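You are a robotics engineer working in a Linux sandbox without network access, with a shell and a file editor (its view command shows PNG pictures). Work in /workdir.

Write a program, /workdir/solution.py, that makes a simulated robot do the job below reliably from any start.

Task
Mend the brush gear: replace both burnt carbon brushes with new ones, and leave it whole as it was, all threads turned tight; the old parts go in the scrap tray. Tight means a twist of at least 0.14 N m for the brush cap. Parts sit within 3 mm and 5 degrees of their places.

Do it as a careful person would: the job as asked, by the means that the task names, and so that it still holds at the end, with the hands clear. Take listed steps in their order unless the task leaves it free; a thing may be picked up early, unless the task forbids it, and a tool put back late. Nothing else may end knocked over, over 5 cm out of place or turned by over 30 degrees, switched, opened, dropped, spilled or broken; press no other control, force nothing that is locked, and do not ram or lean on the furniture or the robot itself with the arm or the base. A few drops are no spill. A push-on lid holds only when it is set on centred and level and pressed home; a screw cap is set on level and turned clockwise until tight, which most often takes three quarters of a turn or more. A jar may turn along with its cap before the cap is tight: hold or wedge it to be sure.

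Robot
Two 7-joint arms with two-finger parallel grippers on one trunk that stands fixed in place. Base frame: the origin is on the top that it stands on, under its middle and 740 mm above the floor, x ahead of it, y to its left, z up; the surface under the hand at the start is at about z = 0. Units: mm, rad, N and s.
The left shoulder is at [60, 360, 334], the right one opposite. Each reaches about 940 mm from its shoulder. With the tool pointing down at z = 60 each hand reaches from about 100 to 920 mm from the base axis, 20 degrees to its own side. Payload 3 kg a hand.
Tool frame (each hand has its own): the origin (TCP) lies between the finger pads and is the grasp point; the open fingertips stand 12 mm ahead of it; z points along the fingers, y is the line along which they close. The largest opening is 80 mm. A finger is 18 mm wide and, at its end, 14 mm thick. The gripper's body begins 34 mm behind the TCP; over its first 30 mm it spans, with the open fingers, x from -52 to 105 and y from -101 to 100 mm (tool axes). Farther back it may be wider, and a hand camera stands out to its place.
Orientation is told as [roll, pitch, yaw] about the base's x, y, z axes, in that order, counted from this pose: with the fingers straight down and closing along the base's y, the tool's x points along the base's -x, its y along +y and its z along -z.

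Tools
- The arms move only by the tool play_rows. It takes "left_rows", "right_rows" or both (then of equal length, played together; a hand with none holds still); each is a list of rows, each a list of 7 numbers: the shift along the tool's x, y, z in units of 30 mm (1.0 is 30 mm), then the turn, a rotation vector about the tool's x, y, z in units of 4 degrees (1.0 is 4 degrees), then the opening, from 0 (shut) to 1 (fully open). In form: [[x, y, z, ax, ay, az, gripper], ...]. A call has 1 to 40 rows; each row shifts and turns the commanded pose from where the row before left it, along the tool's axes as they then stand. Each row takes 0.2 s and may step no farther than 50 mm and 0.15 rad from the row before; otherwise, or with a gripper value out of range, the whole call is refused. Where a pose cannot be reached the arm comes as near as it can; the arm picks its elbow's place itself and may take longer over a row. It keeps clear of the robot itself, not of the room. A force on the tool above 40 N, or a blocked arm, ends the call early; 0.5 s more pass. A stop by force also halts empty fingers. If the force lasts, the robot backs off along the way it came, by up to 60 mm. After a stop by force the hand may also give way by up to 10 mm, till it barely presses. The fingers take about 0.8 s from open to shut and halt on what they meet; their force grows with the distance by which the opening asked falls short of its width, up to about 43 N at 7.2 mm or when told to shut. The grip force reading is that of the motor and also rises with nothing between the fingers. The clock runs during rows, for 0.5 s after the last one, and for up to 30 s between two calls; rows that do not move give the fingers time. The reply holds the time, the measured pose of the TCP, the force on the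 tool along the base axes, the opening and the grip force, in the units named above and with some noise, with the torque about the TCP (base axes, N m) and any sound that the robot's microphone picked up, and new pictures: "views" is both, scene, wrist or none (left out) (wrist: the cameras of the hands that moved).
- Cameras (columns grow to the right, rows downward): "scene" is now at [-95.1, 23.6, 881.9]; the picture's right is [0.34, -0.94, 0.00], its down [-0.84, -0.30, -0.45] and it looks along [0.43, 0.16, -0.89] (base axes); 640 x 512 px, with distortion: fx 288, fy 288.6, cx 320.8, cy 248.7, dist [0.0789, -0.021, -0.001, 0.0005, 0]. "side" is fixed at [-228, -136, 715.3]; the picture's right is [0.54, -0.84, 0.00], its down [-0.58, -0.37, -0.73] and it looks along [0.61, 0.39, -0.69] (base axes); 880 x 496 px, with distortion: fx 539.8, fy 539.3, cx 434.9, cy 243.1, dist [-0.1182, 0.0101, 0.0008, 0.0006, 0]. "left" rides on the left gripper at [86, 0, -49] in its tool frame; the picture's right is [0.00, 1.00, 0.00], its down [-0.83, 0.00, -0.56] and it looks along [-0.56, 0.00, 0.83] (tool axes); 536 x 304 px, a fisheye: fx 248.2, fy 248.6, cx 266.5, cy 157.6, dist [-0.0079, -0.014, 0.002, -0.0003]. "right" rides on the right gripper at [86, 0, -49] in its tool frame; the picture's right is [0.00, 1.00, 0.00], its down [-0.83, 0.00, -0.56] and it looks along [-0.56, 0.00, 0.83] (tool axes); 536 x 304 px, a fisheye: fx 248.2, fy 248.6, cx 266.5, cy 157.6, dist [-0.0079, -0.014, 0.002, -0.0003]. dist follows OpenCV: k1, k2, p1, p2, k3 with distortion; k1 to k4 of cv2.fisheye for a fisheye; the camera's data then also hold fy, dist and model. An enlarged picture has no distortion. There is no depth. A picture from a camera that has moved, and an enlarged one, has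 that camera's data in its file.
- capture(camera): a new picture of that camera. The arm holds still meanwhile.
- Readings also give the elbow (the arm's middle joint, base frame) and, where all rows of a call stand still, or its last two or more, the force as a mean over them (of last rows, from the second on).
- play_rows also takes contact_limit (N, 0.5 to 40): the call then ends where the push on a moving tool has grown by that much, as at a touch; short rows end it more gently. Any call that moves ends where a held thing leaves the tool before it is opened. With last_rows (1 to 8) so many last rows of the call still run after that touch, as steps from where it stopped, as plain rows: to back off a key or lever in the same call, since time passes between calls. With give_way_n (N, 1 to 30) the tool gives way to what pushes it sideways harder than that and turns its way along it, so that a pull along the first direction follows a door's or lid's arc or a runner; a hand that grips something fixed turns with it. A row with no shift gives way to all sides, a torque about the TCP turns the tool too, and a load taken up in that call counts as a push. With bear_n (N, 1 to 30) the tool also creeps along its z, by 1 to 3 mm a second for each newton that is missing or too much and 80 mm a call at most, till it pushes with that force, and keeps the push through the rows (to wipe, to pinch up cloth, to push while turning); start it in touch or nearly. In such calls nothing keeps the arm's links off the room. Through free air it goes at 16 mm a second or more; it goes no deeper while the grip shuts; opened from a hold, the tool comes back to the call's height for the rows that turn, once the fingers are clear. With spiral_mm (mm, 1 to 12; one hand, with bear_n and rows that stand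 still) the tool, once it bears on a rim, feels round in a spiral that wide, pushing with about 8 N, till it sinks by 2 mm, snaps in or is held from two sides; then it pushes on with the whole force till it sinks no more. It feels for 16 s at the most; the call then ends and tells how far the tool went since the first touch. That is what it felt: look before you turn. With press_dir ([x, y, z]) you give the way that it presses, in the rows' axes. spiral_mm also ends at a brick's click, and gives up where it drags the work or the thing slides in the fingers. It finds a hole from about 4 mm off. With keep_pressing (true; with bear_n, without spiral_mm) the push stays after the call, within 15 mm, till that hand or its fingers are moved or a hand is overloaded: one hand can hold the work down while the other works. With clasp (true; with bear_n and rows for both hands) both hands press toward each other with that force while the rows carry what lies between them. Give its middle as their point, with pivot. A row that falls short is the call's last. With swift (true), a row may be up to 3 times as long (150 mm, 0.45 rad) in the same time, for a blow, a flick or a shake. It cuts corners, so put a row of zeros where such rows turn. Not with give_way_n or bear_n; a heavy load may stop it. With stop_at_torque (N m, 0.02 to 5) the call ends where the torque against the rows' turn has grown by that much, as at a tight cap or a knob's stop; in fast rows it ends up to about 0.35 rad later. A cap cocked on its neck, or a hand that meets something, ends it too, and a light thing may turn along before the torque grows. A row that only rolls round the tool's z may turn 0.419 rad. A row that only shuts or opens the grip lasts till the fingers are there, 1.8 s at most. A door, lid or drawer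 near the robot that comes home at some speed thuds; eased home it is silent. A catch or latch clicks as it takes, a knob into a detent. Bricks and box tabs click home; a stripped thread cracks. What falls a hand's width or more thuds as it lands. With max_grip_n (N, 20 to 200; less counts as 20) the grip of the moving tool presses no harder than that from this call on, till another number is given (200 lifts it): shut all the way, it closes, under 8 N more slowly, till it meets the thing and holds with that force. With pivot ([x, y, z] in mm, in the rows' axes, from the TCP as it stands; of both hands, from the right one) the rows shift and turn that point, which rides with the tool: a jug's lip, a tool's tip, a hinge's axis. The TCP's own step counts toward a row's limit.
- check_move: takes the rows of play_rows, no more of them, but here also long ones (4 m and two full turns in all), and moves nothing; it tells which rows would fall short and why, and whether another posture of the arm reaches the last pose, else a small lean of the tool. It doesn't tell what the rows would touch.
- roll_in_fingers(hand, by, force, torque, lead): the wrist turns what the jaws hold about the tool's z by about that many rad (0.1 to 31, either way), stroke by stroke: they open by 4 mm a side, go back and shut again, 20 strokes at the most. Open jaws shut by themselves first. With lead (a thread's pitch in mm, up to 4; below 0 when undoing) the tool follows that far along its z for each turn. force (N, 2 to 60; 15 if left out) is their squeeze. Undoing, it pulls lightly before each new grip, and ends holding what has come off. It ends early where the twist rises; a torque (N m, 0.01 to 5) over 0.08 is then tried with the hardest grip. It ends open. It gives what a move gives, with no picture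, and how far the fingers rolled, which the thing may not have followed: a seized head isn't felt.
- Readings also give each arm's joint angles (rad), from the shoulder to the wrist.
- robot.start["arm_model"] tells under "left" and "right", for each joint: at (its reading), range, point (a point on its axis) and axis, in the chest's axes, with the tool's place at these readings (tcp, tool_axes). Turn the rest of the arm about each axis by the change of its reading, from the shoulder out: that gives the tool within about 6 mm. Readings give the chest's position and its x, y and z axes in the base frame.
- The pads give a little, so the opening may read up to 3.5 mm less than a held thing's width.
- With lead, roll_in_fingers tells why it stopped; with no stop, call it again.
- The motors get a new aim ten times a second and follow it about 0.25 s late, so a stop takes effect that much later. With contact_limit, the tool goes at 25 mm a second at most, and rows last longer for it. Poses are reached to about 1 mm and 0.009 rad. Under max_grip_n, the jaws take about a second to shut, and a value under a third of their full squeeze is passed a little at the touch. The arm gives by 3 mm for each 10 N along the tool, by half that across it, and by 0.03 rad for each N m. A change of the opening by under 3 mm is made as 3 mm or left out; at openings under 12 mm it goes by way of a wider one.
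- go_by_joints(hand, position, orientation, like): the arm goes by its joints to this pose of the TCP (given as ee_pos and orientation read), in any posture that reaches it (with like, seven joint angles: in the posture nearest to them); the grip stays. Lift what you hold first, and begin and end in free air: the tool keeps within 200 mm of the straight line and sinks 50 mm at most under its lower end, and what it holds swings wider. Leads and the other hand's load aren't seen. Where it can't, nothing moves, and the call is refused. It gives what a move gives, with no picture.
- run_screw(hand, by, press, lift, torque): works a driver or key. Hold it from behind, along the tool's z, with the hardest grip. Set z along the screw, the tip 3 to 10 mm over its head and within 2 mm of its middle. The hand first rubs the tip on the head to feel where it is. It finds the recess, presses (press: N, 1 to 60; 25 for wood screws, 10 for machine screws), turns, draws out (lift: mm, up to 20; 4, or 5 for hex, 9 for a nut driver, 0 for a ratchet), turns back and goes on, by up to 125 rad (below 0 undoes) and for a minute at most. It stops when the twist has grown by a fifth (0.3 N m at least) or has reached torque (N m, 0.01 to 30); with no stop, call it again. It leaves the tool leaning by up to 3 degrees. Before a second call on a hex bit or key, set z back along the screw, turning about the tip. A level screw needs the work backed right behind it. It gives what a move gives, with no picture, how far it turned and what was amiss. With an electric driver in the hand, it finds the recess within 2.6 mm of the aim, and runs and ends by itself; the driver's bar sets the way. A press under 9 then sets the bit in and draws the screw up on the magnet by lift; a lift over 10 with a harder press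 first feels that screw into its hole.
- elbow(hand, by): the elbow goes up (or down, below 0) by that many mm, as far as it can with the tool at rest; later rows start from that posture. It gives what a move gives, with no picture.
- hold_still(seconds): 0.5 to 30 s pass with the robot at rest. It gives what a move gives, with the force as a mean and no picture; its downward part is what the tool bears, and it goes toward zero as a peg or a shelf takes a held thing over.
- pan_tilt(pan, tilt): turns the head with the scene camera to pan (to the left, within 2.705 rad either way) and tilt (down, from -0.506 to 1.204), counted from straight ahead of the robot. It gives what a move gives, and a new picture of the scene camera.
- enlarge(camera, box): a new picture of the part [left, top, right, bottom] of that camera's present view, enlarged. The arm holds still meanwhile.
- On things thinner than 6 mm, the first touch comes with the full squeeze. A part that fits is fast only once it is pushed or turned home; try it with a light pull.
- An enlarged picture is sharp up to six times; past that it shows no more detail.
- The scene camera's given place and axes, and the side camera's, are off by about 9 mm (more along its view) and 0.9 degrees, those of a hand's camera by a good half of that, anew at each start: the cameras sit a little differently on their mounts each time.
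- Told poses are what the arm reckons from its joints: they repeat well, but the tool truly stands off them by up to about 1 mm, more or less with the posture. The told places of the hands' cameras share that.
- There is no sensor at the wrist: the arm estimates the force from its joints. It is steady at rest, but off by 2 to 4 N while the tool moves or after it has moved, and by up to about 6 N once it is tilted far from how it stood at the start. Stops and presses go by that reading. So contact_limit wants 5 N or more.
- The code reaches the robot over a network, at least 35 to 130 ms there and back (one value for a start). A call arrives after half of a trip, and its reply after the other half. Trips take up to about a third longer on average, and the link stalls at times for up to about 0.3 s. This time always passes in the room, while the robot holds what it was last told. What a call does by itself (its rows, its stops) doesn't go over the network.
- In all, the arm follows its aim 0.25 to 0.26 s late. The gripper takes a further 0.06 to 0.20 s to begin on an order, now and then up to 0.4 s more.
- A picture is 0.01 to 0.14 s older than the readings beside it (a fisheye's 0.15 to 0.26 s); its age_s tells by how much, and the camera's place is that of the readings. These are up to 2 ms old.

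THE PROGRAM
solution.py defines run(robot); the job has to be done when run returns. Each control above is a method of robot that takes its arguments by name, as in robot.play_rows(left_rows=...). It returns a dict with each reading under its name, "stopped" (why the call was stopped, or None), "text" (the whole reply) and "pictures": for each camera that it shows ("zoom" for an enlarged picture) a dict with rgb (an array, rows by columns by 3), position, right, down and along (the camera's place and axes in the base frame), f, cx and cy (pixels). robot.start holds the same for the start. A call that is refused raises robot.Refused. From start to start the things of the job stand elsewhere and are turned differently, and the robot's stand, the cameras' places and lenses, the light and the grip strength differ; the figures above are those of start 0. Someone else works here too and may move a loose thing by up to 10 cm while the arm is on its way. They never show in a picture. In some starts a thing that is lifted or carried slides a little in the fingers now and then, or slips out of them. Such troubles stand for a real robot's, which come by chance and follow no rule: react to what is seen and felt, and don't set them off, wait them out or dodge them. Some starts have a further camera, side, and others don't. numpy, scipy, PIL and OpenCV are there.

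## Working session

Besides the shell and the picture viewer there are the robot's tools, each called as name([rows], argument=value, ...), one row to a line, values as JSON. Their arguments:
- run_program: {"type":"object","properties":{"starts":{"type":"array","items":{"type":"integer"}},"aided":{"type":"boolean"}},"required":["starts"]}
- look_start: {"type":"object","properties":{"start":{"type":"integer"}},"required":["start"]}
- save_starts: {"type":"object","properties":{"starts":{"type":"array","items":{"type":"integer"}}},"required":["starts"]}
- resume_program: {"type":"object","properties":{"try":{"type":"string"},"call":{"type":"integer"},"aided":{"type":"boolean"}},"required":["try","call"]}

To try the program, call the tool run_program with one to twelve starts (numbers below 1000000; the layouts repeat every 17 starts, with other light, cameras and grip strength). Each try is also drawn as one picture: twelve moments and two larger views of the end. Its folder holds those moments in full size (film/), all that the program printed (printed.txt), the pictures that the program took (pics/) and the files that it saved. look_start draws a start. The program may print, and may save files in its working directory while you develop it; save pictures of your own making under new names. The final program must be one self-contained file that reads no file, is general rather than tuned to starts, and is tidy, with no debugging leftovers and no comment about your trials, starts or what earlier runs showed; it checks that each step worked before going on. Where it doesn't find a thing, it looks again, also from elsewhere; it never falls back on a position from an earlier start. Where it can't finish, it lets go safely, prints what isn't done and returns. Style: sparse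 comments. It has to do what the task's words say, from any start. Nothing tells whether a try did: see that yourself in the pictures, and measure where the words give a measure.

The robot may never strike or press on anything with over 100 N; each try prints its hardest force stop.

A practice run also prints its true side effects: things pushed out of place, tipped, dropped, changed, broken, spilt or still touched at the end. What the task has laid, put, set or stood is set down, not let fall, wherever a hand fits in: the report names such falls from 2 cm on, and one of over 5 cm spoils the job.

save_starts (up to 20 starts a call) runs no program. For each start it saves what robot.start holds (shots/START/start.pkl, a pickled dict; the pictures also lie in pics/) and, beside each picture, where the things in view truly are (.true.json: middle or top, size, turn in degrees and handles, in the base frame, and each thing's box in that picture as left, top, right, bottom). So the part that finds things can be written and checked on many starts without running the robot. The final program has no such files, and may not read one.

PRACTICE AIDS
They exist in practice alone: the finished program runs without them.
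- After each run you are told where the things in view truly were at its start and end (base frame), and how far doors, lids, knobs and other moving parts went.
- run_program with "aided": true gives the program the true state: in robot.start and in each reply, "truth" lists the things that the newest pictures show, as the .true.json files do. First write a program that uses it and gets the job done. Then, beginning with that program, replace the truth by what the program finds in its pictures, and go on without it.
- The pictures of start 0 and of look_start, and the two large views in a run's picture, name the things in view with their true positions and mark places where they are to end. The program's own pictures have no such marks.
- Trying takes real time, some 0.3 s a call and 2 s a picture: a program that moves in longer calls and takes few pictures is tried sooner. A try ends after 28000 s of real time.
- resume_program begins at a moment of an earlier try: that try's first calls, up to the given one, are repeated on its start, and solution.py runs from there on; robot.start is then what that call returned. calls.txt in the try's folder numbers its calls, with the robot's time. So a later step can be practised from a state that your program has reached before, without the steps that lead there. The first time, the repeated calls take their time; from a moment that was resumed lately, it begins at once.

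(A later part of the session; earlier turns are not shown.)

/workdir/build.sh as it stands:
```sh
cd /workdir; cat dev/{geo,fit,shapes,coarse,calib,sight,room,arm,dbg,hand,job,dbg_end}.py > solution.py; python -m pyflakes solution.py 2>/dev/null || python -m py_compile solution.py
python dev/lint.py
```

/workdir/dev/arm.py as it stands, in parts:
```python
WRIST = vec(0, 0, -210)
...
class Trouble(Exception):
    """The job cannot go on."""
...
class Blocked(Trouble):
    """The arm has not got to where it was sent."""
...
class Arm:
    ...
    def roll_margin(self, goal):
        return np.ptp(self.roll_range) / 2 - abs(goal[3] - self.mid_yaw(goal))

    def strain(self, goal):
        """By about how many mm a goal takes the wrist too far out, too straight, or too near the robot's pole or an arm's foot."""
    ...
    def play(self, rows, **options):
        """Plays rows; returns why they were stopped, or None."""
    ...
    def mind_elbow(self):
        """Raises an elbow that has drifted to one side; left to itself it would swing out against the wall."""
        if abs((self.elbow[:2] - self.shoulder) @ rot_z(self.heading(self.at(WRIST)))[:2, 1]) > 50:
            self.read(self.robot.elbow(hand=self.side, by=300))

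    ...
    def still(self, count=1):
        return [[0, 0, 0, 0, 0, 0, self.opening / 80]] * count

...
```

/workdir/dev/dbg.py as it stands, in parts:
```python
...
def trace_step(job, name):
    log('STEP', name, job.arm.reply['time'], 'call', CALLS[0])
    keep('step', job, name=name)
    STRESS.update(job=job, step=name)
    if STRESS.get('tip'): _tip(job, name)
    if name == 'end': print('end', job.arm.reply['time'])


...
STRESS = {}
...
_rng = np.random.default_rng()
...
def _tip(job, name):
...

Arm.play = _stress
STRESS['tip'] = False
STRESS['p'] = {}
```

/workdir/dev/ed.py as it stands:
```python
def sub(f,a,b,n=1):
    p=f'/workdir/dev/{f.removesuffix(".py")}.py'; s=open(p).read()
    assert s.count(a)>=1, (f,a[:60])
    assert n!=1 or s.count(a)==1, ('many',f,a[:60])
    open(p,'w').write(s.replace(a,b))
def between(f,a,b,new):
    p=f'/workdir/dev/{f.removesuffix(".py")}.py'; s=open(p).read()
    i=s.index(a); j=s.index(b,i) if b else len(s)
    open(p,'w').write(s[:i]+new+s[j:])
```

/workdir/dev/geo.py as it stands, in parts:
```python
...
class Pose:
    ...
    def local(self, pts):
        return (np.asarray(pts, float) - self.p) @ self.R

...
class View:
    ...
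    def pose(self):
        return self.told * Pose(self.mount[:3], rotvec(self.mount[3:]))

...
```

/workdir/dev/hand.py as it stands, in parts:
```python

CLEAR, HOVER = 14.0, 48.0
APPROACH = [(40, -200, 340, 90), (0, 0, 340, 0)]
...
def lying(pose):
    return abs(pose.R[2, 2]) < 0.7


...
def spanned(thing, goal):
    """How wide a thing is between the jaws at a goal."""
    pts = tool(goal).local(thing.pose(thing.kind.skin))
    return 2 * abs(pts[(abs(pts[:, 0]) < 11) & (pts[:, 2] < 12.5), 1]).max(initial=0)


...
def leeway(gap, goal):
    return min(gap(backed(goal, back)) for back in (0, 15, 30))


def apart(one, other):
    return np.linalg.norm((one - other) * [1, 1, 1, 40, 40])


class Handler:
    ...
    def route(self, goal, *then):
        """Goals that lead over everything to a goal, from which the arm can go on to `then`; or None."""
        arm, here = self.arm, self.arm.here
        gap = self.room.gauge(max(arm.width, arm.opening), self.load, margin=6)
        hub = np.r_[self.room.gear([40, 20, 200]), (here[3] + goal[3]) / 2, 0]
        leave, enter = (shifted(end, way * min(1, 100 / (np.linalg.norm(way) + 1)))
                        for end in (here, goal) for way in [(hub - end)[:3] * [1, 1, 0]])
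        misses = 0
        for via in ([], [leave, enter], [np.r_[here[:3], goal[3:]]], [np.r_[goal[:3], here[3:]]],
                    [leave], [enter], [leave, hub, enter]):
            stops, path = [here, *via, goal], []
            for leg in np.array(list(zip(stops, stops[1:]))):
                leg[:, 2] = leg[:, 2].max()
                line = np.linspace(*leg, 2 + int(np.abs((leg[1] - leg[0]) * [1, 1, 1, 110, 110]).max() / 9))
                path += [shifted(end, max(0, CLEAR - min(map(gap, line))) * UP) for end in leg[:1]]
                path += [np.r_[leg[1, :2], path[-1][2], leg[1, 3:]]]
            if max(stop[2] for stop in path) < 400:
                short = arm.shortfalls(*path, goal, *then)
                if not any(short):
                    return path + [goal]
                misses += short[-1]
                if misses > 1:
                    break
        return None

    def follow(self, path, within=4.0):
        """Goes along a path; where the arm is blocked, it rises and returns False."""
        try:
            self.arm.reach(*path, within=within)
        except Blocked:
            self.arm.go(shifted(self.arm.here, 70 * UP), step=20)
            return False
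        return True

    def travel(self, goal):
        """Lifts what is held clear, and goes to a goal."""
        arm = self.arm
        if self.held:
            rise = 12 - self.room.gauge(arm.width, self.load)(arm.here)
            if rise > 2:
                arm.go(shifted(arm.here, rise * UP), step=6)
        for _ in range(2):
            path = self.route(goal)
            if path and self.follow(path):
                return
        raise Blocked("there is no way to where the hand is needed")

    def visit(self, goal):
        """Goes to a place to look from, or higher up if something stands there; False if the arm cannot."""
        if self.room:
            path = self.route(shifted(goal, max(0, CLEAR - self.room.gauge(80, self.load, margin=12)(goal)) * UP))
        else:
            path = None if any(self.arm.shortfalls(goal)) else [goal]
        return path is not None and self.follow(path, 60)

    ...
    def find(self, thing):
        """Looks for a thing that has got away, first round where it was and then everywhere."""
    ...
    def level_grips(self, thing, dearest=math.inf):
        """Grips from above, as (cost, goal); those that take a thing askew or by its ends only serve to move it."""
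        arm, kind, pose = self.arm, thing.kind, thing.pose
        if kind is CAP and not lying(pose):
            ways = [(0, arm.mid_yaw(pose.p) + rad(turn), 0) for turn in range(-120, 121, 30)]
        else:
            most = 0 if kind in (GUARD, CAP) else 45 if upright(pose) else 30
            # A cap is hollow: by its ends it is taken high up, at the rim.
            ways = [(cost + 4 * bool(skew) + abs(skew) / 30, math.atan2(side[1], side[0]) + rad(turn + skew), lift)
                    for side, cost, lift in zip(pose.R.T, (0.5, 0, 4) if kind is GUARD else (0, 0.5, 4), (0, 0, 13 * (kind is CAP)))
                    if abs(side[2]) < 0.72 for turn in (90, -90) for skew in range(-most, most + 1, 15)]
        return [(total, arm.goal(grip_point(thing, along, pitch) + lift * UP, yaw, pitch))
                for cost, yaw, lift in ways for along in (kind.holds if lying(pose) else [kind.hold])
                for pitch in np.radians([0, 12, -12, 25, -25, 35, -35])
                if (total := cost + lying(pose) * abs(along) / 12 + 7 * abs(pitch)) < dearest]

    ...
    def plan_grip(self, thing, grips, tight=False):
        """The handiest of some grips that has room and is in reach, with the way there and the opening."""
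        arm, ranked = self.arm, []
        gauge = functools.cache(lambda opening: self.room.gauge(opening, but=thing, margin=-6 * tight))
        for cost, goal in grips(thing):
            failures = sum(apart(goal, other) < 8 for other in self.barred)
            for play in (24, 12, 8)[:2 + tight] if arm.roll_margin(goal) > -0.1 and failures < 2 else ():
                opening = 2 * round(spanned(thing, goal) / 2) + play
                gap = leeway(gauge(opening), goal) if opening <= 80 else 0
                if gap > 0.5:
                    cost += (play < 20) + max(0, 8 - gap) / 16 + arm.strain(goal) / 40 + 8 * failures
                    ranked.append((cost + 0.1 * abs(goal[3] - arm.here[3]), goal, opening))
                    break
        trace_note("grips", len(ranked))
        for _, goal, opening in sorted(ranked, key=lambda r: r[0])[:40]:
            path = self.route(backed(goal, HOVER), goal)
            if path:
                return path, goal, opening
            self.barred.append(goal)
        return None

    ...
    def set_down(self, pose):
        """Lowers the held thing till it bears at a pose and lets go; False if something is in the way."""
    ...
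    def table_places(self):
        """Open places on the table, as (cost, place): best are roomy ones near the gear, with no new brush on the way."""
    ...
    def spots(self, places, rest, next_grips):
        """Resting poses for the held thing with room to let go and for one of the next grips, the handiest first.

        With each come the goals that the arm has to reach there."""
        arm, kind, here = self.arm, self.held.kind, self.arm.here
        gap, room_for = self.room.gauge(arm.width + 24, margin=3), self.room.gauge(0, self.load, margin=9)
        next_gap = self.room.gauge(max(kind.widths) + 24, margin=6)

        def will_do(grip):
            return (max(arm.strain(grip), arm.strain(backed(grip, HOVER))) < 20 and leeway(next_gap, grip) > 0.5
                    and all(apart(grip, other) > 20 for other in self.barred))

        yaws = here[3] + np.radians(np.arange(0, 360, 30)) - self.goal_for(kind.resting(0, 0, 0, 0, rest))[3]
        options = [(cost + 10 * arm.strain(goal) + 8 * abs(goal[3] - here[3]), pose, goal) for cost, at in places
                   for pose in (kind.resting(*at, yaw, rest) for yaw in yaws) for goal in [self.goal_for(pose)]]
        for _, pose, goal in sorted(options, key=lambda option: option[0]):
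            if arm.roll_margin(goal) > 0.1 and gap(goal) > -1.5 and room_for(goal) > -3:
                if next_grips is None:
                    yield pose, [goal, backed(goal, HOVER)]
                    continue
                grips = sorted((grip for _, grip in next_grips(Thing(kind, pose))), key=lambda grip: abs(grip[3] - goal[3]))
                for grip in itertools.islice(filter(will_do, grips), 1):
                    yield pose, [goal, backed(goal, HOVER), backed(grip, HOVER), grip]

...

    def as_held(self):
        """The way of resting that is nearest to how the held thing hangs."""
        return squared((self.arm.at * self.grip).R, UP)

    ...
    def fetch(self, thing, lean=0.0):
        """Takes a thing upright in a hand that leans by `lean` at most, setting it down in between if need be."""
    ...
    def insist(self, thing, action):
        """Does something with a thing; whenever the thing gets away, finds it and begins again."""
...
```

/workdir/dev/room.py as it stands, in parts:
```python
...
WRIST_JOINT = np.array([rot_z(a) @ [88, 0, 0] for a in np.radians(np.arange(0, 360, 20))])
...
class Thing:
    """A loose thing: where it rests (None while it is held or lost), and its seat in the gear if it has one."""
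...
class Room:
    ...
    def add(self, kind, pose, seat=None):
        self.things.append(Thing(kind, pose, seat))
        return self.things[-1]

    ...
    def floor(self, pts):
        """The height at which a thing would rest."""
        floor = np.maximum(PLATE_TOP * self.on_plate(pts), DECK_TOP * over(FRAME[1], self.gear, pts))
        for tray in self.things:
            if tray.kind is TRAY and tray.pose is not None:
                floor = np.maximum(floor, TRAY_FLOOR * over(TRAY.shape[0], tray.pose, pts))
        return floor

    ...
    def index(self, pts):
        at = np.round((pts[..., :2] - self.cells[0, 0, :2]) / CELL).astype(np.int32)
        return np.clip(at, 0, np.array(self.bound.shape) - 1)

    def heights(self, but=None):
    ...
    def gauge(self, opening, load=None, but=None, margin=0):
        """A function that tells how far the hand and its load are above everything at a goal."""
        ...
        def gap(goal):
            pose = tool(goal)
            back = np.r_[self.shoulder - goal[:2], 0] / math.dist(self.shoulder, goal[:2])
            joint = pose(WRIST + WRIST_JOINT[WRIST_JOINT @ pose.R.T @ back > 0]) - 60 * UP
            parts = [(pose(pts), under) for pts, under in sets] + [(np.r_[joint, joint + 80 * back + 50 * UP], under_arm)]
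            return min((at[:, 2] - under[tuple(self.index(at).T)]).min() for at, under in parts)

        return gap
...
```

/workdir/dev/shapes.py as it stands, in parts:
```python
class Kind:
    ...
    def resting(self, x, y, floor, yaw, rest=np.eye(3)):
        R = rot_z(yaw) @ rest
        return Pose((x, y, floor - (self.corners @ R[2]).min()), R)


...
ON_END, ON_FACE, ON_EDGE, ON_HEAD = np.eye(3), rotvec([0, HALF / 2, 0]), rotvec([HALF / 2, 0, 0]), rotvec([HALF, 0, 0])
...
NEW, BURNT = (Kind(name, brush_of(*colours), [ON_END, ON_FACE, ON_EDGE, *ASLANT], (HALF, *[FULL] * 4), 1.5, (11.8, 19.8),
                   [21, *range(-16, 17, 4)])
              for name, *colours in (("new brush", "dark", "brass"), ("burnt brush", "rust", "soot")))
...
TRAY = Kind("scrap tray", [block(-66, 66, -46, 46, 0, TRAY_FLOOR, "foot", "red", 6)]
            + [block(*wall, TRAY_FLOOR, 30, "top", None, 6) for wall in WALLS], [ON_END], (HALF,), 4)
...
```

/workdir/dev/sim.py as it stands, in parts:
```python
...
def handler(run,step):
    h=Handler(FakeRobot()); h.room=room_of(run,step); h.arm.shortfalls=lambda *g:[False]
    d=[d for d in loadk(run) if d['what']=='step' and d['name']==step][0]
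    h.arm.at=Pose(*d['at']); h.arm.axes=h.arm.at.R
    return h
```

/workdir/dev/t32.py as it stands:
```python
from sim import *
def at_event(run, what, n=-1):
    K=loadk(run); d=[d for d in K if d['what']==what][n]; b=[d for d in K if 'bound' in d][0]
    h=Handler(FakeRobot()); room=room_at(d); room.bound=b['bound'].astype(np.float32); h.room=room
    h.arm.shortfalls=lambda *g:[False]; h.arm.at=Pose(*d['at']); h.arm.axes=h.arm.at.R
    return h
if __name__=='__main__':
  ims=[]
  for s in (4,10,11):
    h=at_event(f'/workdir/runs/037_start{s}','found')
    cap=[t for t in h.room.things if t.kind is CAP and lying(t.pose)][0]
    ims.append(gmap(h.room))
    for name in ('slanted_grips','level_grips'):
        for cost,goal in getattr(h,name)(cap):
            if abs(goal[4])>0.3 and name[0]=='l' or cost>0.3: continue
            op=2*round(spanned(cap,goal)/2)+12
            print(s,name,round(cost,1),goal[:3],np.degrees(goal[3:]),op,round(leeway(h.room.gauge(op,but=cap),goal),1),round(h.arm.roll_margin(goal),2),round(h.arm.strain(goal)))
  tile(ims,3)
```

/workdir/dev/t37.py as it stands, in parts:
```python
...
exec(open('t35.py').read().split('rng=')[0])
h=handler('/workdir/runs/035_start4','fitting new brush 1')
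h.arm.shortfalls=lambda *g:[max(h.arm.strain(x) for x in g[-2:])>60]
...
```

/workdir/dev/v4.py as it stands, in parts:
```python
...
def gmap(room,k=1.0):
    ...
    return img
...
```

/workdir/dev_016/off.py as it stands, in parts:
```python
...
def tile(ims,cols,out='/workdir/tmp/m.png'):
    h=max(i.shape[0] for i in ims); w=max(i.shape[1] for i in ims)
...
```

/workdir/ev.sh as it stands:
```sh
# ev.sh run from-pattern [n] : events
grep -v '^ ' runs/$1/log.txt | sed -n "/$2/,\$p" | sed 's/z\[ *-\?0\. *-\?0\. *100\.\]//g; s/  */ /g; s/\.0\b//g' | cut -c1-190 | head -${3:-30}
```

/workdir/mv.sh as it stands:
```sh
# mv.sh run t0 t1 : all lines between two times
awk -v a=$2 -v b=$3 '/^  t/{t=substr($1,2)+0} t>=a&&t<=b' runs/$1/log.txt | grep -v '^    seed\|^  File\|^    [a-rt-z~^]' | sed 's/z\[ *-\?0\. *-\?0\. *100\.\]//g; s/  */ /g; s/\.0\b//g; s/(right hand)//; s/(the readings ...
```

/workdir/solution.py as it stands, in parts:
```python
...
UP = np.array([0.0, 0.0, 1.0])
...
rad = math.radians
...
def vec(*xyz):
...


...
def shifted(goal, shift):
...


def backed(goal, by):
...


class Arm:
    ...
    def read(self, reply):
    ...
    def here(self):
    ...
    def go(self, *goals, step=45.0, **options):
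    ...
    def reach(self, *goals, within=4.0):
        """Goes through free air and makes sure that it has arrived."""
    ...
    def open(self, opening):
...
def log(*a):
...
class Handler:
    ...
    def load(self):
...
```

```bash
cd /workdir && cat dev/sim.py dev/off.py dev/k1.py | cut -c1-200; ls dev | tr '\n' ' '; for s in 80 82; do bash ev.sh 047_start$s "STEP standing" 12; done
```

```text
# offline Handler with a fake arm
import os,sys; sys.path.insert(0,'/workdir/dev')
os.environ['PARTS']='geo fit shapes coarse calib sight room arm hand'
from t20 import *
import off
def trace_note(*a): print('NOTE',*a)
off.trace_note=trace_note
START=pickle.load(open(glob.glob('/workdir/shots/*/start.pkl')[0],'rb'))
class FakeRobot:
    start=START
    class Refused(Exception): pass
def handler(run,step):
    h=Handler(FakeRobot()); h.room=room_of(run,step); h.arm.shortfalls=lambda *g:[False]
    d=[d for d in loadk(run) if d['what']=='step' and d['name']==step][0]
    h.arm.at=Pose(*d['at']); h.arm.axes=h.arm.at.R
    return h
# offline helpers
import json, glob, os, re, sys, time
import numpy as np, cv2
for f in os.environ.get('PARTS','geo fit shapes coarse calib sight room arm').split():
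    exec(open(f'/workdir/dev/{f}.py').read())
np.set_printoptions(suppress=True, precision=2, linewidth=200)
def load(png, mount=None):
    d=json.load(open(png[:-4]+'.json')); d['rgb']=cv2.imread(png)[...,::-1]
    return View(d, mount)
def draw(view, shape, pose, img=None, k=2, col=(0,255,0)):
    if img is None: img=cv2.resize(np.ascontiguousarray(view.pic['rgb'][...,::-1]),None,fx=k,fy=k,interpolation=cv2.INTER_CUBIC)
    pts,px,n,s=outline(view,shape,pose)
    for p in px: cv2.circle(img,tuple(((p+0.5)*k*16-8).astype(int)),16,col,-1,cv2.LINE_AA,4)
    return img
def tile(ims,cols,out='/workdir/tmp/m.png'):
    h=max(i.shape[0] for i in ims); w=max(i.shape[1] for i in ims)
    ims=[cv2.copyMakeBorder(i,0,h-i.shape[0],0,w-i.shape[1],0) for i in ims]
    while len(ims)%cols: ims.append(np.zeros_like(ims[0]))
    cv2.imwrite(out,np.vstack([np.hstack(ims[k:k+cols]) for k in range(0,len(ims),cols)]))
GC={1:(325.3,99),2:(325.3,99),4:(325.3,99),9:(325.3,99),5:(254.6,28.3),3:(219.2,-7.1)}
def gear_true(s): return flat(*GC.get(s%17,(290,63.6)),0,rad(45))
FINGER = np.array([(x, y, z) for x in (-10, 10) for y, z in ((0, 13), (15, 13), (50, -34), (8, -34), (0, -10))], float)
LENS=Pose([86,0,-49],Rotation.from_matrix(np.column_stack([[0,1,0],[-0.828,0,-0.5605],[-0.5605,0,0.828]])).as_matrix())
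def wrist(png,m,width=80):
    v=load(png,m); at=v.told*LENS.inv(); v.at=at
    for side in (-1,1): v.cover(at((FINGER+[0,width/2,0])*[1,side,1]))
    return v
BR={0:[(179,134,23,-106),(239,246,23,113)],1:[(231,426,23,59),(340,293,23,44)],2:[(259,173,23,34),(384,428,23,-92)],3:[(94,56,23,-133),(189,81,23,163)],4:[(225,216,23,-112),(255,184,23,30)],5:[(134,94
S14=[35,36,37,41,42,44,45,46,47,48,49,50]
import pickle
def setup(s):
    m,p,yaw=pickle.load(open('/workdir/tmp/cal14.pkl','rb'))[s]
    fs=sorted(glob.glob(f'/workdir/runs/014_start{s}/pics/*zoom.png'))
    vs=[wrist(f,m) for f in fs[1:]]
    tint=np.median(np.vstack([v.soft[:380][v.clear[:380]>0] for v in vs[2:6]]),0)
    G=flat(*p,yaw)
    room=Room(G,tint); room.add(GUARD,G); room.prepare(vs)
    return [v for v in vs if v.f<400],[v for v in vs if v.f>=400],room
LOG=[]
def trace_seed(kind,rest,at,m,pose,score): LOG.append(f'{rest}@{at[0]:.0f},{at[1]:.0f}:{m:.2f}>{score:.2f}')
def hmap(room,k=2,but=None):
    h=room.heights(but)[50:320,100:380]
    img=cv2.applyColorMap((np.sqrt(np.clip(h/300,0,1))*255).astype(np.uint8),cv2.COLORMAP_TURBO); img[h==0]=255
    return cv2.resize(img[::-1,::-1],None,fx=k,fy=k,interpolation=cv2.INTER_NEAREST)
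def pic(run,call):
    calls=[int(l.split()[0]) for l in open(run+'/calls.txt') if 'enlarge' in l]
    fs=sorted(glob.glob(run+'/pics/*zoom.png'),key=lambda f:int(f.split('/')[-1].split('_')[0]))
    return fs[calls.index(call)]
import pickle,sys
def loadk(run):
    out=[]
    with open(run+'/keep.pkl','rb') as f:
        while True:
            try: out.append(pickle.load(f))
            except EOFError: return out
if __name__=='__main__':
  for r in sys.argv[1:]:
    K=loadk(r); print(r)
    last=None
    for d in K:
        c=[(t['centre'],t['yaw']) for t in d['truth'] if t['name']=='brush cap' and 'centre' in t and abs(t['centre'][2]-94)<3]
        if c and c!=last: print('  ',d['what'],d.get('name',''),d['call'],c); last=c
arm.py base.py calib.py coarse.py dbg.py dbg_end.py e1.py e10.py e11.py e12.py e13.py e2.py e20.py e21.py e22.py e23.py e24.py e25.py e26.py e27.py e28.py e29.py e3.py e4.py e5.py e6.py e7.py e8.py e9.py ed.py exp_elbow.py fit.py geo.py geo_old.py hand.py job.py k1.py lint.py mont.py off.py room.py shapes.py sight.py sim.py t1.py t10.py t11.py t12.py t13.py t14.py t15.py t16.py t17.py t18.py t19.py t2.py t20.py t21.py t22.py t23.py t24.py t25.py t26.py t27.py t28.py t3.py t30.py t31.py t32.py t33.py t34.py t35.py t36.py t37.py t38.py t4.py t40.py t41.py t42.py t43.py t44.py t45.py t46.py t5.py t6.py t7.py t8.py t9.py v1.py v2.py v3.py v4.py v5.py v6.py STEP standing the new brushes up 84 call 52
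NOTE grips 0
NOTE grips 18
GLANCE 60 new brush [406.1 157.8 6. ] yaw49 z[66. 75. 0.] -> [407.8 159.3 6. ] yaw49 z[66. 76. 0.] 0.36 TRUE [406, 158, 6] yaw85 tilt90
NOTE grips 144
GLANCE 94 new brush [297. 249.2 23. ] yaw-12.4 -> [296.7 248.2 23. ] yaw165 0.74 TRUE [296, 248, 23] yaw165 tilt0
NOTE grips 0
NOTE grips 667
GLANCE 113 new brush [160. 148. 6.] yaw-22.6 z[95. 33. -0.] -> [157.1 148.7 6. ] yaw18.8 z[95. 32. 0.] 0.59 TRUE [158, 148, 6] yaw19 tilt90
NOTE grips 1
GLANCE 129 new brush [160. 148. 6.] yaw162.3 z[66. 75. -0.] -> [160.2 148. 6. ] yaw48.4 z[66. 75. 0.] 0.49 TRUE [160, 148, 6] yaw48 tilt90
STEP taking off the guard 226.3 call 150
STEP standing the new brushes up 47.9 call 45
NOTE grips 0
NOTE grips 19
GLANCE 49 new brush [400.2 201.2 6. ] yaw82.1 z[14. 99. 0.] -> [399.7 200.7 6. ] yaw82.3 z[13. 99. 0.] 0.65 TRUE [399, 200, 6] yaw-172 tilt90
NOTE grips 1
GLANCE 65 new brush [196. 184. 6.] yaw-36.2 z[61. 79. -0.] -> [196.7 184.1 6. ] yaw52.4 z[61. 79. 0.] 0.55 TRUE [196, 184, 6] yaw-127 tilt90
STEP taking off the guard 116.9 call 86
SITS 94 guard [-0.2 0.2 -0. ] 0.99 0.79 [291. 64.7 93.4] TRUE [290, 64, 104] yaw-135 tilt0
STEP unscrewing cap 1 146.5 call 107
SITS 112 brush cap [-0.5 0.5 -0.1] 0.70 0.57 [315.5 89.7 93.9] TRUE [315, 88, 94] yaw-135 tilt0
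STEP unscrewing cap 2 225 call 153
SITS 160 brush cap [-0.3 0.4 -0. ] 0.76 0.51 [266.1 40.2 94. ] TRUE [265, 39, 94] yaw-135 tilt0
```

```bash
cd /workdir && sed -n '50,62p' runs/047_start63/calls.txt | cut -c1-120; bash mv.sh 047_start63 49 66 170 | grep -v short | head -20; cat dev/exp_elbow.py | head -40; cat dev/ed.py
```

```text
50 71.8 s play_rows
51 73.6 s play_rows
52 73.7 s enlarge
53 75.6 s play_rows
54 77.6 s play_rows
55 79.0 s play_rows
56 80.7 s check_move
57 80.8 s check_move
58 81.0 s check_move
59 81.1 s check_move
60 81.4 s check_move
61 81.5 s check_move
62 82.2 s check_move
 t49.4 n5 p[266.3 258.3 290.6] y105 p-0 w80 f[ 2.7 -1.1 -2.2] e[ 138. -191. 602.] j0.2 
GEAR guard [291. 64.5 0. ] yaw45 TRUE [290, 64, 104] yaw-135 tilt0 [ 3.1 3.6 10.9 -9.9 -4.2 8.1]
SEEN scrap tray [485.3 213.4 0. ] yaw34.4 TRUE [484, 214, 15] yaw-146 tilt0 
SEEN new brush [406.7 158.1 6. ] yaw49 z[66. 75. 0.] TRUE [406, 158, 6] yaw85 tilt90 
SEEN new brush [297.7 248.8 23. ] yaw165.1 TRUE [296, 248, 23] yaw165 tilt0 
STEP standing the new brushes up 49.4 call 46
NOTE grips 0
NOTE grips 19


def run(robot):
    job = Job(robot); arm = job.arm
    job.park_left_arm()
    arm.reach(shifted(arm.here, UP * max(0, 340 - arm.at.p[2])))
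    def lat():
        h = arm.heading(arm.at(WRIST)); d = arm.elbow[:2] - arm.shoulder
        return round(d[0] * math.sin(h) - d[1] * math.cos(h))
    def say(s): log('X', s)
    def up():
        t = arm.reply['time']; arm.read(robot.elbow(hand='right', by=300)); return f'up>{lat()}({arm.reply["time"]-t:.1f}s)'
    def roll(total, chunk, rate, limit=150):
        s = [f'{math.degrees(arm.here[3]):.0f}:{lat()}']
        for _ in range(round(abs(total) / chunk)):
            arm.roll(rad(chunk) * np.sign(total), rate=rate); s.append(f'{math.degrees(arm.here[3]):.0f}:{lat()}')
            if lat() > limit: s.append(up())
        say(f'{arm.at.p.round()} chunk {chunk} rate {rate} ' + ' '.join(s) + f' j{np.round(arm.joints,1)}')
    def move(goal, lim, n):
        rows = arm.rows([goal]); s = [f'{lat()}/{arm.joints[2]:.1f}']
        for i in range(0, len(rows), n):
            if arm.joints[2] > lim or lat() > 115:
                p = arm.at.p; s.append(up() + f'{arm.joints[2]:.1f} d{np.linalg.norm(arm.at.p-p):.1f}')
            arm.play(rows[i:i + n]); s.append(f'{lat()}/{arm.joints[2]:.1f}')
        say(f'{goal[:3]} {math.degrees(goal[3]):.0f} ' + ' '.join(s) + f' j{np.round(arm.joints,1)}')
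    arm.reach(np.r_[302, 327, 340, arm.here[3], 0])
    for lim, n in ((0.4, 40), (0.4, 8), (0.7, 8)):
        say(f'lim {lim} n {n}')
        for p, yaw in (([302, 327, 150], 55), ([244, 18, 150], 244), ([430, 221, 150], 222), ([192, -33, 150], 248), ([192, -33, 150], -22), ([192, -33, 150], 248), ([178, 148, 150], 165), ([219, -7, 230], -35), ([219, -7, 230], 230), ([320, 220, 290], 215), ([219, -7, 340], 45), ([389, -120, 340], 135)):
            move(np.r_[p, rad(yaw), 0], lim, n)
def sub(f,a,b,n=1):
    p=f'/workdir/dev/{f.removesuffix(".py")}.py'; s=open(p).read()
    assert s.count(a)>=1, (f,a[:60])
    assert n!=1 or s.count(a)==1, ('many',f,a[:60])
    open(p,'w').write(s.replace(a,b))
def between(f,a,b,new):
    p=f'/workdir/dev/{f.removesuffix(".py")}.py'; s=open(p).read()
    i=s.index(a); j=s.index(b,i) if b else len(s)
    open(p,'w').write(s[:i]+new+s[j:])
```

```bash
cd /workdir && cat > dev/exp_slant.py <<'E'


def run(robot):
    st = dict(robot.start)
    import pickle, glob
    s0 = pickle.load(open(sorted(glob.glob('/workdir/shots/*/start.pkl'))[0], 'rb')) if 0 else None
    arm = Arm.__new__(Arm); arm.robot, arm.side = robot, 'right'
    arm.shoulder, arm.height, arm.roll_range = vec(60, -360), 334, [-3.64774, 2.07694]
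    arm.mount, arm.holding, arm.opening = np.zeros(6), False, 0.0
    arm.read(robot.start); arm.axes = arm.at.R
    log('X', robot.start['chest position'], arm.here, np.round(arm.joints, 2).tolist(), robot.start['left_joint angles'], robot.start['left_elbow'])
    def chk(goals, step, turn):
        rows = np.array(arm.rows(goals, step, turn)).tolist()
        if len(rows) > 40: return 'L'
        t = robot.check_move(right_rows=rows).get('right hand would fall short', '')
        return '.' if not t else 'b' if 'body' in t else 'o' if 'other arm' in t else 'r'
    def table(name, yaws=(-11, 19, 49, 79, 109, 139, 169, 199, 229)):
        log('X', name, arm.here.round(1), arm.elbow, np.round(arm.joints, 2).tolist())
        for p in ((156, 146), (174, 164), (210, 200), (250, 220), (300, 250), (350, 300), (230, 280)):
            out = []
            for yaw in yaws:
                g = np.r_[p, 16, rad(yaw), rad(48)]
                goals = [shifted(backed(g, 48), 100 * UP), backed(g, 48), g]
                out.append(chk(goals, 150, 0.7) + chk(goals, 45, 0.14))
            log('X', p, ' '.join(out))
    arm.go(shifted(arm.here, 200 * UP))
    table('as is', (19, 49))
    arm.reach(np.r_[230, 180, 220, rad(49), 0])
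    table('over')
    arm.read(robot.elbow(hand='right', by=-30))
    table('down30', (19, 49, 79))
    arm.read(robot.go_by_joints(hand='right', position=[230, 180, 220], orientation=[0, 0, rad(49)], like=[0.6, 0.6, 0.7, 1.6, -0.4, 1.1, 0.3]))
    table('like', (19, 49, 79))
E
cat dev/{geo,fit,shapes,coarse,calib,sight,room,arm,dbg,hand,job,exp_slant}.py > solution.py
```

```text
(no output)
```

resume_program(try="047_start63", call=55, aided=true)

```text
start 63: the program ran to its end; ended at 111 s after 245 calls; force stops 0; side effects: br new1 is still touched; picture: runs/048_start63/film.png
truly, at the start (base frame, mm): new carbon brush middle [296.0, 248.0, 23.0], turned 165.0 degrees; new carbon brush middle [406.0, 158.0, 6.0], turned 85.0 degrees; brush guard middle [290.0, 64.0, 104.0], turned -135.0 degrees; scrap top [484.0, 214.0, 4.0], turned -146.0 degrees; leaflet middle [561.0, -9.0, 133.0], turned -127.0 degrees; yellow coil middle [523.0, 460.0, 12.0], turned -116.0 degrees; blue coil middle [590.0, 392.0, 12.0], turned -139.0 degrees; blue coil middle [590.0, 534.0, 12.0], turned -150.0 degrees; scrap tray middle [484.0, 214.0, 15.0], turned -146.0 degrees; hand nut middle [633.0, 315.0, 8.0], turned -135.0 degrees; red coil middle [654.0, 463.0, 12.0], turned -155.0 degrees
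truly, at the end (base frame, mm): new carbon brush middle [296.0, 248.0, 23.0], turned 165.0 degrees; new carbon brush middle [231.0, 179.0, 211.0], turned -130.0 degrees; brush guard middle [290.0, 64.0, 104.0], turned -135.0 degrees; scrap top [484.0, 214.0, 4.0], turned -146.0 degrees; scrap tray middle [484.0, 214.0, 15.0], turned -146.0 degrees; leaflet middle [561.0, -9.0, 133.0], turned -127.0 degrees
```

```bash
cd /workdir && grep "^X" runs/048_start63/log.txt | cut -c1-220
```

```text
X [-0.1, 0.1, 333.9] [407.3 159.5  15.1   4.   -0.2] [0.7, 0.84, 0.3, 1.69, -0.28, 0.87, -2.85] [-2.204, -0.145, -0.414, 1.84, -0.056, 1.436, 0.042] [16.0, 364.0, 657.9]
X as is [407.9 158.1 214.7   4.   -0.2] [ 216.  -204.8  576.1] [0.64, 0.49, 0.39, 1.69, -0.16, 1.2, -2.91]
X (156, 146) .. ..
X (174, 164) .. ..
X (210, 200) .. ..
X (250, 220) .. rr
X (300, 250) rr rr
X (350, 300) rr rr
X (230, 280) rr oo
X over [229.6 180.3 220.6   0.9   0. ] [ 113.  -229.   628.9] [1.08, 0.19, 0.19, 2.13, -0.05, 0.82, 0.44]
X (156, 146) .. .. .. oo oo oo oo bb bb
X (174, 164) .. .. .. oo oo oo oo .. bb
X (210, 200) .. .. .. oo oo oo oo oo ..
X (250, 220) .. .. rr rr oo oo oo oo ..
X (300, 250) .. rr rr rr oo oo oo oo ..
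X (350, 300) .. rr rr rr rr oo oo oo ..
X (230, 280) .. .. rr oo oo oo oo oo oo
X down30 [230.  180.2 220.3   0.9   0. ] [ 216. -259.  602.] [0.15, 0.46, 1.18, 2.1, -0.54, 0.92, 0.78]
X (156, 146) .. .. oo
X (174, 164) .. .. oo
X (210, 200) .. .. oo
X (250, 220) .. rr oo
X (300, 250) rr rr rr
X (350, 300) rr rr rr
X (230, 280) .. rr oo
X like [230.1 179.7 219.9   0.9   0. ] [ 117. -230.  628.] [1.01, 0.2, 0.26, 2.13, -0.07, 0.82, 0.46]
X (156, 146) .. .. oo
X (174, 164) .. .. oo
X (210, 200) .. .. oo
X (250, 220) .. rr rr
X (300, 250) rr rr rr
X (350, 300) rr rr rr
X (230, 280) .. rr oo
```

```bash
cd /workdir/dev && cat > t47.py <<'E'
from t32 import *
h=at_event('/workdir/runs/047_start84','found')
b=[t for t in h.room.things if t.kind is NEW and lying(t.pose)][0]
print(h.room.gear.local(b.pose.p))
out=[]
for cost,goal in h.level_grips(b):
    op=2*round(spanned(b,goal)/2)+8
    if op<=80: out.append((round(leeway(h.room.gauge(op,but=b,margin=-6),goal),1),round(cost,1),goal[:3].round(),np.degrees(goal[3:]).round(),op,round(h.arm.roll_margin(goal),2),round(h.arm.strain(goal))))
for o in sorted(out,key=lambda o:-o[0])[:14]: print(o)
tile([gmap(h.room,1.5)],1)
E
python t47.py
```

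```text
[ -3.24 -93.13   6.  ]
(np.float64(-27.0), np.float64(9.5), array([345., -14.,  13.]), array([-59.,   0.]), 80, np.float64(0.17), 33)
(np.float64(-27.0), np.float64(9.2), array([348., -11.,  13.]), array([-59.,   0.]), 74, np.float64(0.18), 32)
(np.float64(-27.0), np.float64(8.8), array([351.,  -8.,  13.]), array([-59.,   0.]), 66, np.float64(0.18), 32)
(np.float64(-27.0), np.float64(8.5), array([354.,  -5.,  13.]), array([-59.,   0.]), 58, np.float64(0.18), 32)
(np.float64(-27.0), np.float64(8.8), array([356.,  -3.,  13.]), array([-59.,   0.]), 66, np.float64(0.18), 32)
(np.float64(-27.0), np.float64(9.2), array([359.,   0.,  13.]), array([-59.,   0.]), 74, np.float64(0.18), 32)
(np.float64(-27.0), np.float64(9.5), array([362.,   3.,  13.]), array([-59.,   0.]), 80, np.float64(0.18), 32)
(np.float64(-27.0), np.float64(5.0), array([345., -14.,  13.]), array([-44.,   0.]), 78, np.float64(0.44), 6)
(np.float64(-27.0), np.float64(4.7), array([348., -11.,  13.]), array([-44.,   0.]), 70, np.float64(0.44), 6)
(np.float64(-27.0), np.float64(4.3), array([351.,  -8.,  13.]), array([-44.,   0.]), 62, np.float64(0.44), 6)
(np.float64(-27.0), np.float64(4.0), array([354.,  -5.,  13.]), array([-44.,   0.]), 54, np.float64(0.44), 6)
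(np.float64(-27.0), np.float64(4.3), array([356.,  -3.,  13.]), array([-44.,   0.]), 62, np.float64(0.44), 6)
(np.float64(-27.0), np.float64(4.7), array([359.,   0.,  13.]), array([-44.,   0.]), 70, np.float64(0.44), 6)
(np.float64(-27.0), np.float64(5.0), array([362.,   3.,  13.]), array([-44.,   0.]), 78, np.float64(0.44), 6)
```

View /workdir/tmp/m.png

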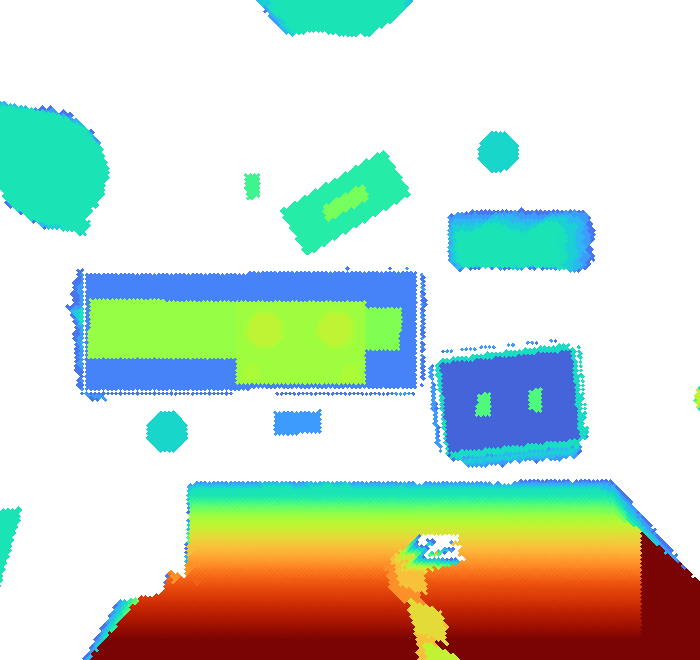

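```bash
cd /workdir/dev && cat > t48.py <<'E'
from t32 import *
import off
run=sys.argv[1]
h=handler(run,'fitting new brush 1')
h.room.things=[t for t in h.room.things if t.kind is TRAY or t.kind is BURNT]
b=h.room.add(NEW,None)
top=h.room.heights(b)
gauge=functools.cache(lambda op:h.room.gauge(op,but=b,margin=-6))
t0=time.time(); tot=0;n=0
for v in (-150,-135,-120,-105,-90,-75,-65,35,45,60,75):
    row=[]
    for u in range(-120,121,30):
        ok=m=0
        for yaw in range(0,180,30):
            at=h.room.gear([u,v,0]); fl=float(h.room.floor(at[None])[0])
            p=NEW.resting(*at[:2],fl,h.room.gear.yaw+rad(yaw),ON_FACE)
            if top[tuple(h.room.index(p(NEW.skin)).T)].max()>max(fl,8)+1: continue
            b.pose=p; m+=1
            for cost,goal in sorted(h.level_grips(b),key=lambda g:g[0]):
                if h.arm.roll_margin(goal)<-0.1: continue
                op=2*round(spanned(b,goal)/2)+8
                if op<=80 and gauge(op)(goal)>0.5 and leeway(gauge(op),goal)>0.5: ok+=1; break
        row.append(f'{ok}/{m}'); tot+=ok; n+=m
    print(v,*row,flush=True)
print(tot,n,time.time()-t0)
E
python t48.py /workdir/runs/047_start84 & python t48.py /workdir/runs/047_start83 > ../tmp/o2.txt; wait; cat ../tmp/o2.txt
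```

```text
-150 0/0 0/0 0/0 0/0 0/0 0/0 0/0 0/0 0/0
-135 3/3 0/1 0/1 0/1 0/1 0/1 0/1 0/1 0/1
-120 6/6 6/6 0/6 0/6 0/6 0/6 0/6 3/6 0/3
-105 6/6 5/6 0/6 0/6 0/6 0/6 0/6 0/6 0/1
-90 5/6 2/6 0/6 0/6 0/6 0/6 0/6 0/6 0/1
-75 2/6 0/6 0/3 0/3 0/3 0/3 0/3 0/1 0/0
-65 0/6 0/6 0/0 0/0 0/0 0/0 0/0 0/0 0/0
35 0/0 0/0 0/0 0/0 0/0 0/0 0/0 1/1 1/1
45 1/1 1/1 1/1 1/1 1/1 1/1 2/2 2/2 2/2
60 3/6 3/6 3/6 3/6 3/6 3/6 3/6 3/4 0/0
75 6/6 6/6 6/6 6/6 6/6 6/6 6/6 4/4 3/3
125 309 144.447407245636
-150 3/3 0/0 0/1 0/4 0/6 1/3 2/2 4/4 6/6
-135 6/6 2/2 0/4 0/6 1/6 3/6 4/6 6/6 6/6
-120 6/6 6/6 0/6 0/6 0/6 0/6 0/6 6/6 6/6
-105 6/6 6/6 0/6 0/6 0/6 0/6 0/6 6/6 6/6
-90 6/6 3/6 0/4 0/3 0/3 0/5 0/3 6/6 6/6
-75 1/2 0/3 0/0 0/0 0/0 0/0 0/1 2/6 6/6
-65 0/0 0/0 0/0 0/0 0/0 0/0 0/0 0/6 6/6
35 0/0 0/0 0/0 0/0 0/0 0/0 0/0 1/1 1/1
45 1/1 1/1 1/1 1/1 1/1 1/1 2/2 3/3 2/2
60 2/3 3/4 1/1 1/2 3/6 3/6 3/6 2/2 0/0
75 5/5 3/3 3/3 5/5 6/6 6/6 6/6 4/4 2/2
201 342 127.74005842208862
```

```bash
cd /workdir/dev && python - <<'E'
from ed import *
sub('room',"""            back = np.r_[self.shoulder - goal[:2], 0] / math.dist(self.shoulder, goal[:2])
            joint = pose(WRIST + WRIST_JOINT[WRIST_JOINT @ pose.R.T @ back > 0]) - 60 * UP
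""","""            back = np.r_[self.shoulder - goal[:2], 0] / math.dist(self.shoulder, goal[:2])
            # The wrist's joint faces the elbow; with any margin, it may be anywhere on the shoulder's side.
            facing = WRIST_JOINT @ pose.R.T @ (back + 0.75 * UP * (margin < 0))
            joint = pose(WRIST + WRIST_JOINT[facing > 0.95 * facing.max() * (margin < 0)]) - 60 * UP
""")
sub('hand',"np.radians([0, 12, -12, 25, -25, 35, -35])","np.radians([0, 12, -12, 18, 25, -25, 35, -35])")
E
sed -i 's/margin=-6))/margin=-8))/; s/^run=sys.argv\[1\]/run=sys.argv[1]; LIM=float(sys.argv[2])/; s/gauge(op)(goal)>0.5 and leeway(gauge(op),goal)>0.5/gauge(op)(goal)>LIM and leeway(gauge(op),goal)>LIM/; s/for v in (.*):/for v in (-135,-120,-105,-90,-75,60):/' t48.py
python t48.py /workdir/runs/047_start84 0.5 & python t48.py /workdir/runs/047_start84 -8 > ../tmp/o2.txt; wait; cat ../tmp/o2.txt
```

```text
-135 3/3 1/1 0/1 0/1 0/1 0/1 0/1 0/1 0/1
-120 6/6 6/6 5/6 5/6 5/6 5/6 6/6 6/6 0/3
-105 6/6 6/6 6/6 6/6 6/6 6/6 6/6 6/6 0/1
-90 6/6 6/6 6/6 6/6 6/6 6/6 6/6 5/6 0/1
-75 6/6 6/6 3/3 3/3 3/3 3/3 3/3 0/1 0/0
60 3/6 3/6 3/6 3/6 3/6 3/6 3/6 3/4 0/0
194 234 59.56176567077637
-135 3/3 1/1 0/1 0/1 0/1 0/1 0/1 1/1 0/1
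-120 6/6 6/6 5/6 5/6 5/6 5/6 6/6 6/6 1/3
-105 6/6 6/6 6/6 6/6 6/6 6/6 6/6 6/6 0/1
-90 6/6 6/6 6/6 6/6 6/6 6/6 6/6 6/6 0/1
-75 6/6 6/6 3/3 3/3 3/3 3/3 3/3 1/1 0/0
60 6/6 6/6 6/6 6/6 6/6 6/6 6/6 4/4 0/0
220 234 50.764713525772095
```

```bash
cd /workdir/dev && python - <<'E'
from ed import *
sub('hand',"margin=-6 * tight","margin=-8 * tight")
sub('hand','''    def follow(self, path, within=4.0):''','''    def way(self, goal, *then):
        """A route; where a long turn of the wrist would draw the elbow out of place, that turn is made beforehand."""
        path = self.route(goal, *then)
        if path is None and abs(goal[3] - self.arm.here[3]) > 0.8:
            self.lift_clear()
            if self.visit(np.r_[self.room.gear(HUB), goal[3], 0]):
                self.arm.mind_elbow()
                path = self.route(goal, *then)
        return path

    def follow(self, path, within=4.0):''')
sub('hand',"self.room.gear([40, 20, 200])","self.room.gear(HUB)")
sub('hand',"CLEAR, HOVER = 14.0, 48.0","CLEAR, HOVER, HUB = 14.0, 48.0, (40, 20, 200)")
between('hand','    def travel(self, goal):','    def visit(','''    def lift_clear(self):
        arm = self.arm
        if self.held:
            rise = 12 - self.room.gauge(arm.width, self.load)(arm.here)
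            if rise > 2:
                arm.go(shifted(arm.here, rise * UP), step=6)

    def travel(self, goal):
        self.lift_clear()
        for _ in range(2):
            path = self.way(goal)
            if path and self.follow(path):
                return
        raise Blocked("there is no way to where the hand is needed")

''')
sub('hand',"            path = self.route(backed(goal, HOVER), goal)\n","            path = self.way(backed(goal, HOVER), goal)\n")
between('hand','        """Resting poses for the held thing with room','        arm, kind, here =','''        """Resting poses for the held thing with room to let go and for one of the next grips, the handiest first."""
''')
between('hand','                if next_grips is None:\n','    def as_held','''                if next_grips is None or any(will_do(grip) for _, grip in next_grips(Thing(kind, pose))):
                    yield pose, goal

    def park(self, next_grips, rest=ON_END, places=None):
        """Sets the held thing down at the best of some places; returns whether the next grips have room there."""
        tried = []
        for wish in [next_grips] * 3 + [None] * 2:
            fresh = ((pose, goal) for pose, goal in self.spots(places or self.table_places(), rest, wish)
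                     if all(apart(goal, other) > 20 for other in tried))
            for pose, goal in itertools.islice(fresh, 8):
                tried.append(goal)
                if self.way(shifted(goal, 28 * UP), goal, backed(goal, HOVER)):
                    if self.set_down(pose):
                        return wish is not None
                    break
        raise Trouble(f"there is no room to set a {self.held.kind.name} down")

''')
sub('dbg',"    if STRESS.get('tip'): _tip(job, name)\n","    if STRESS.get('tip'): _tip(job, name)\n    if STRESS.get('lane') and name == 'fitting new brush 1': _lane(job)\n")
sub('dbg',"Arm.play = _stress\n",'''def _lane(job):
    b = job.new[0]
    job.insist(b, lambda: job.fetch(b, rad(25)))
    g = job.arm.goal(job.room.gear([_rng.uniform(-40, 50), _rng.uniform(-100, -85), 60]), rad(-45 + _rng.uniform(-15, 15)), rad(22))
    lift = max(0, 6 - job.room.gauge(30, job.load, margin=-1)(g))
    job.travel(shifted(g, 60 * UP)); job.arm.go(shifted(g, lift * UP), step=5, contact_limit=8)
    log('NOTE TEST LANE', g, lift); print('test lane', job.room.gear.local(g[:3]).round(), round(lift))
    job.arm.open(36); job.arm.play(job.arm.still(3))
    job.arm.go(shifted(job.arm.here, 80 * UP))
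    job.find(b)
    print('lane local', job.room.gear.local(b.pose.p).round())


Arm.play = _stress
STRESS['lane'] = False
''')
E
cd .. && bash build.sh
```

```text
attr? 1062 job __dict__
unused: ['TRUTH', 'VERBOSE']
```

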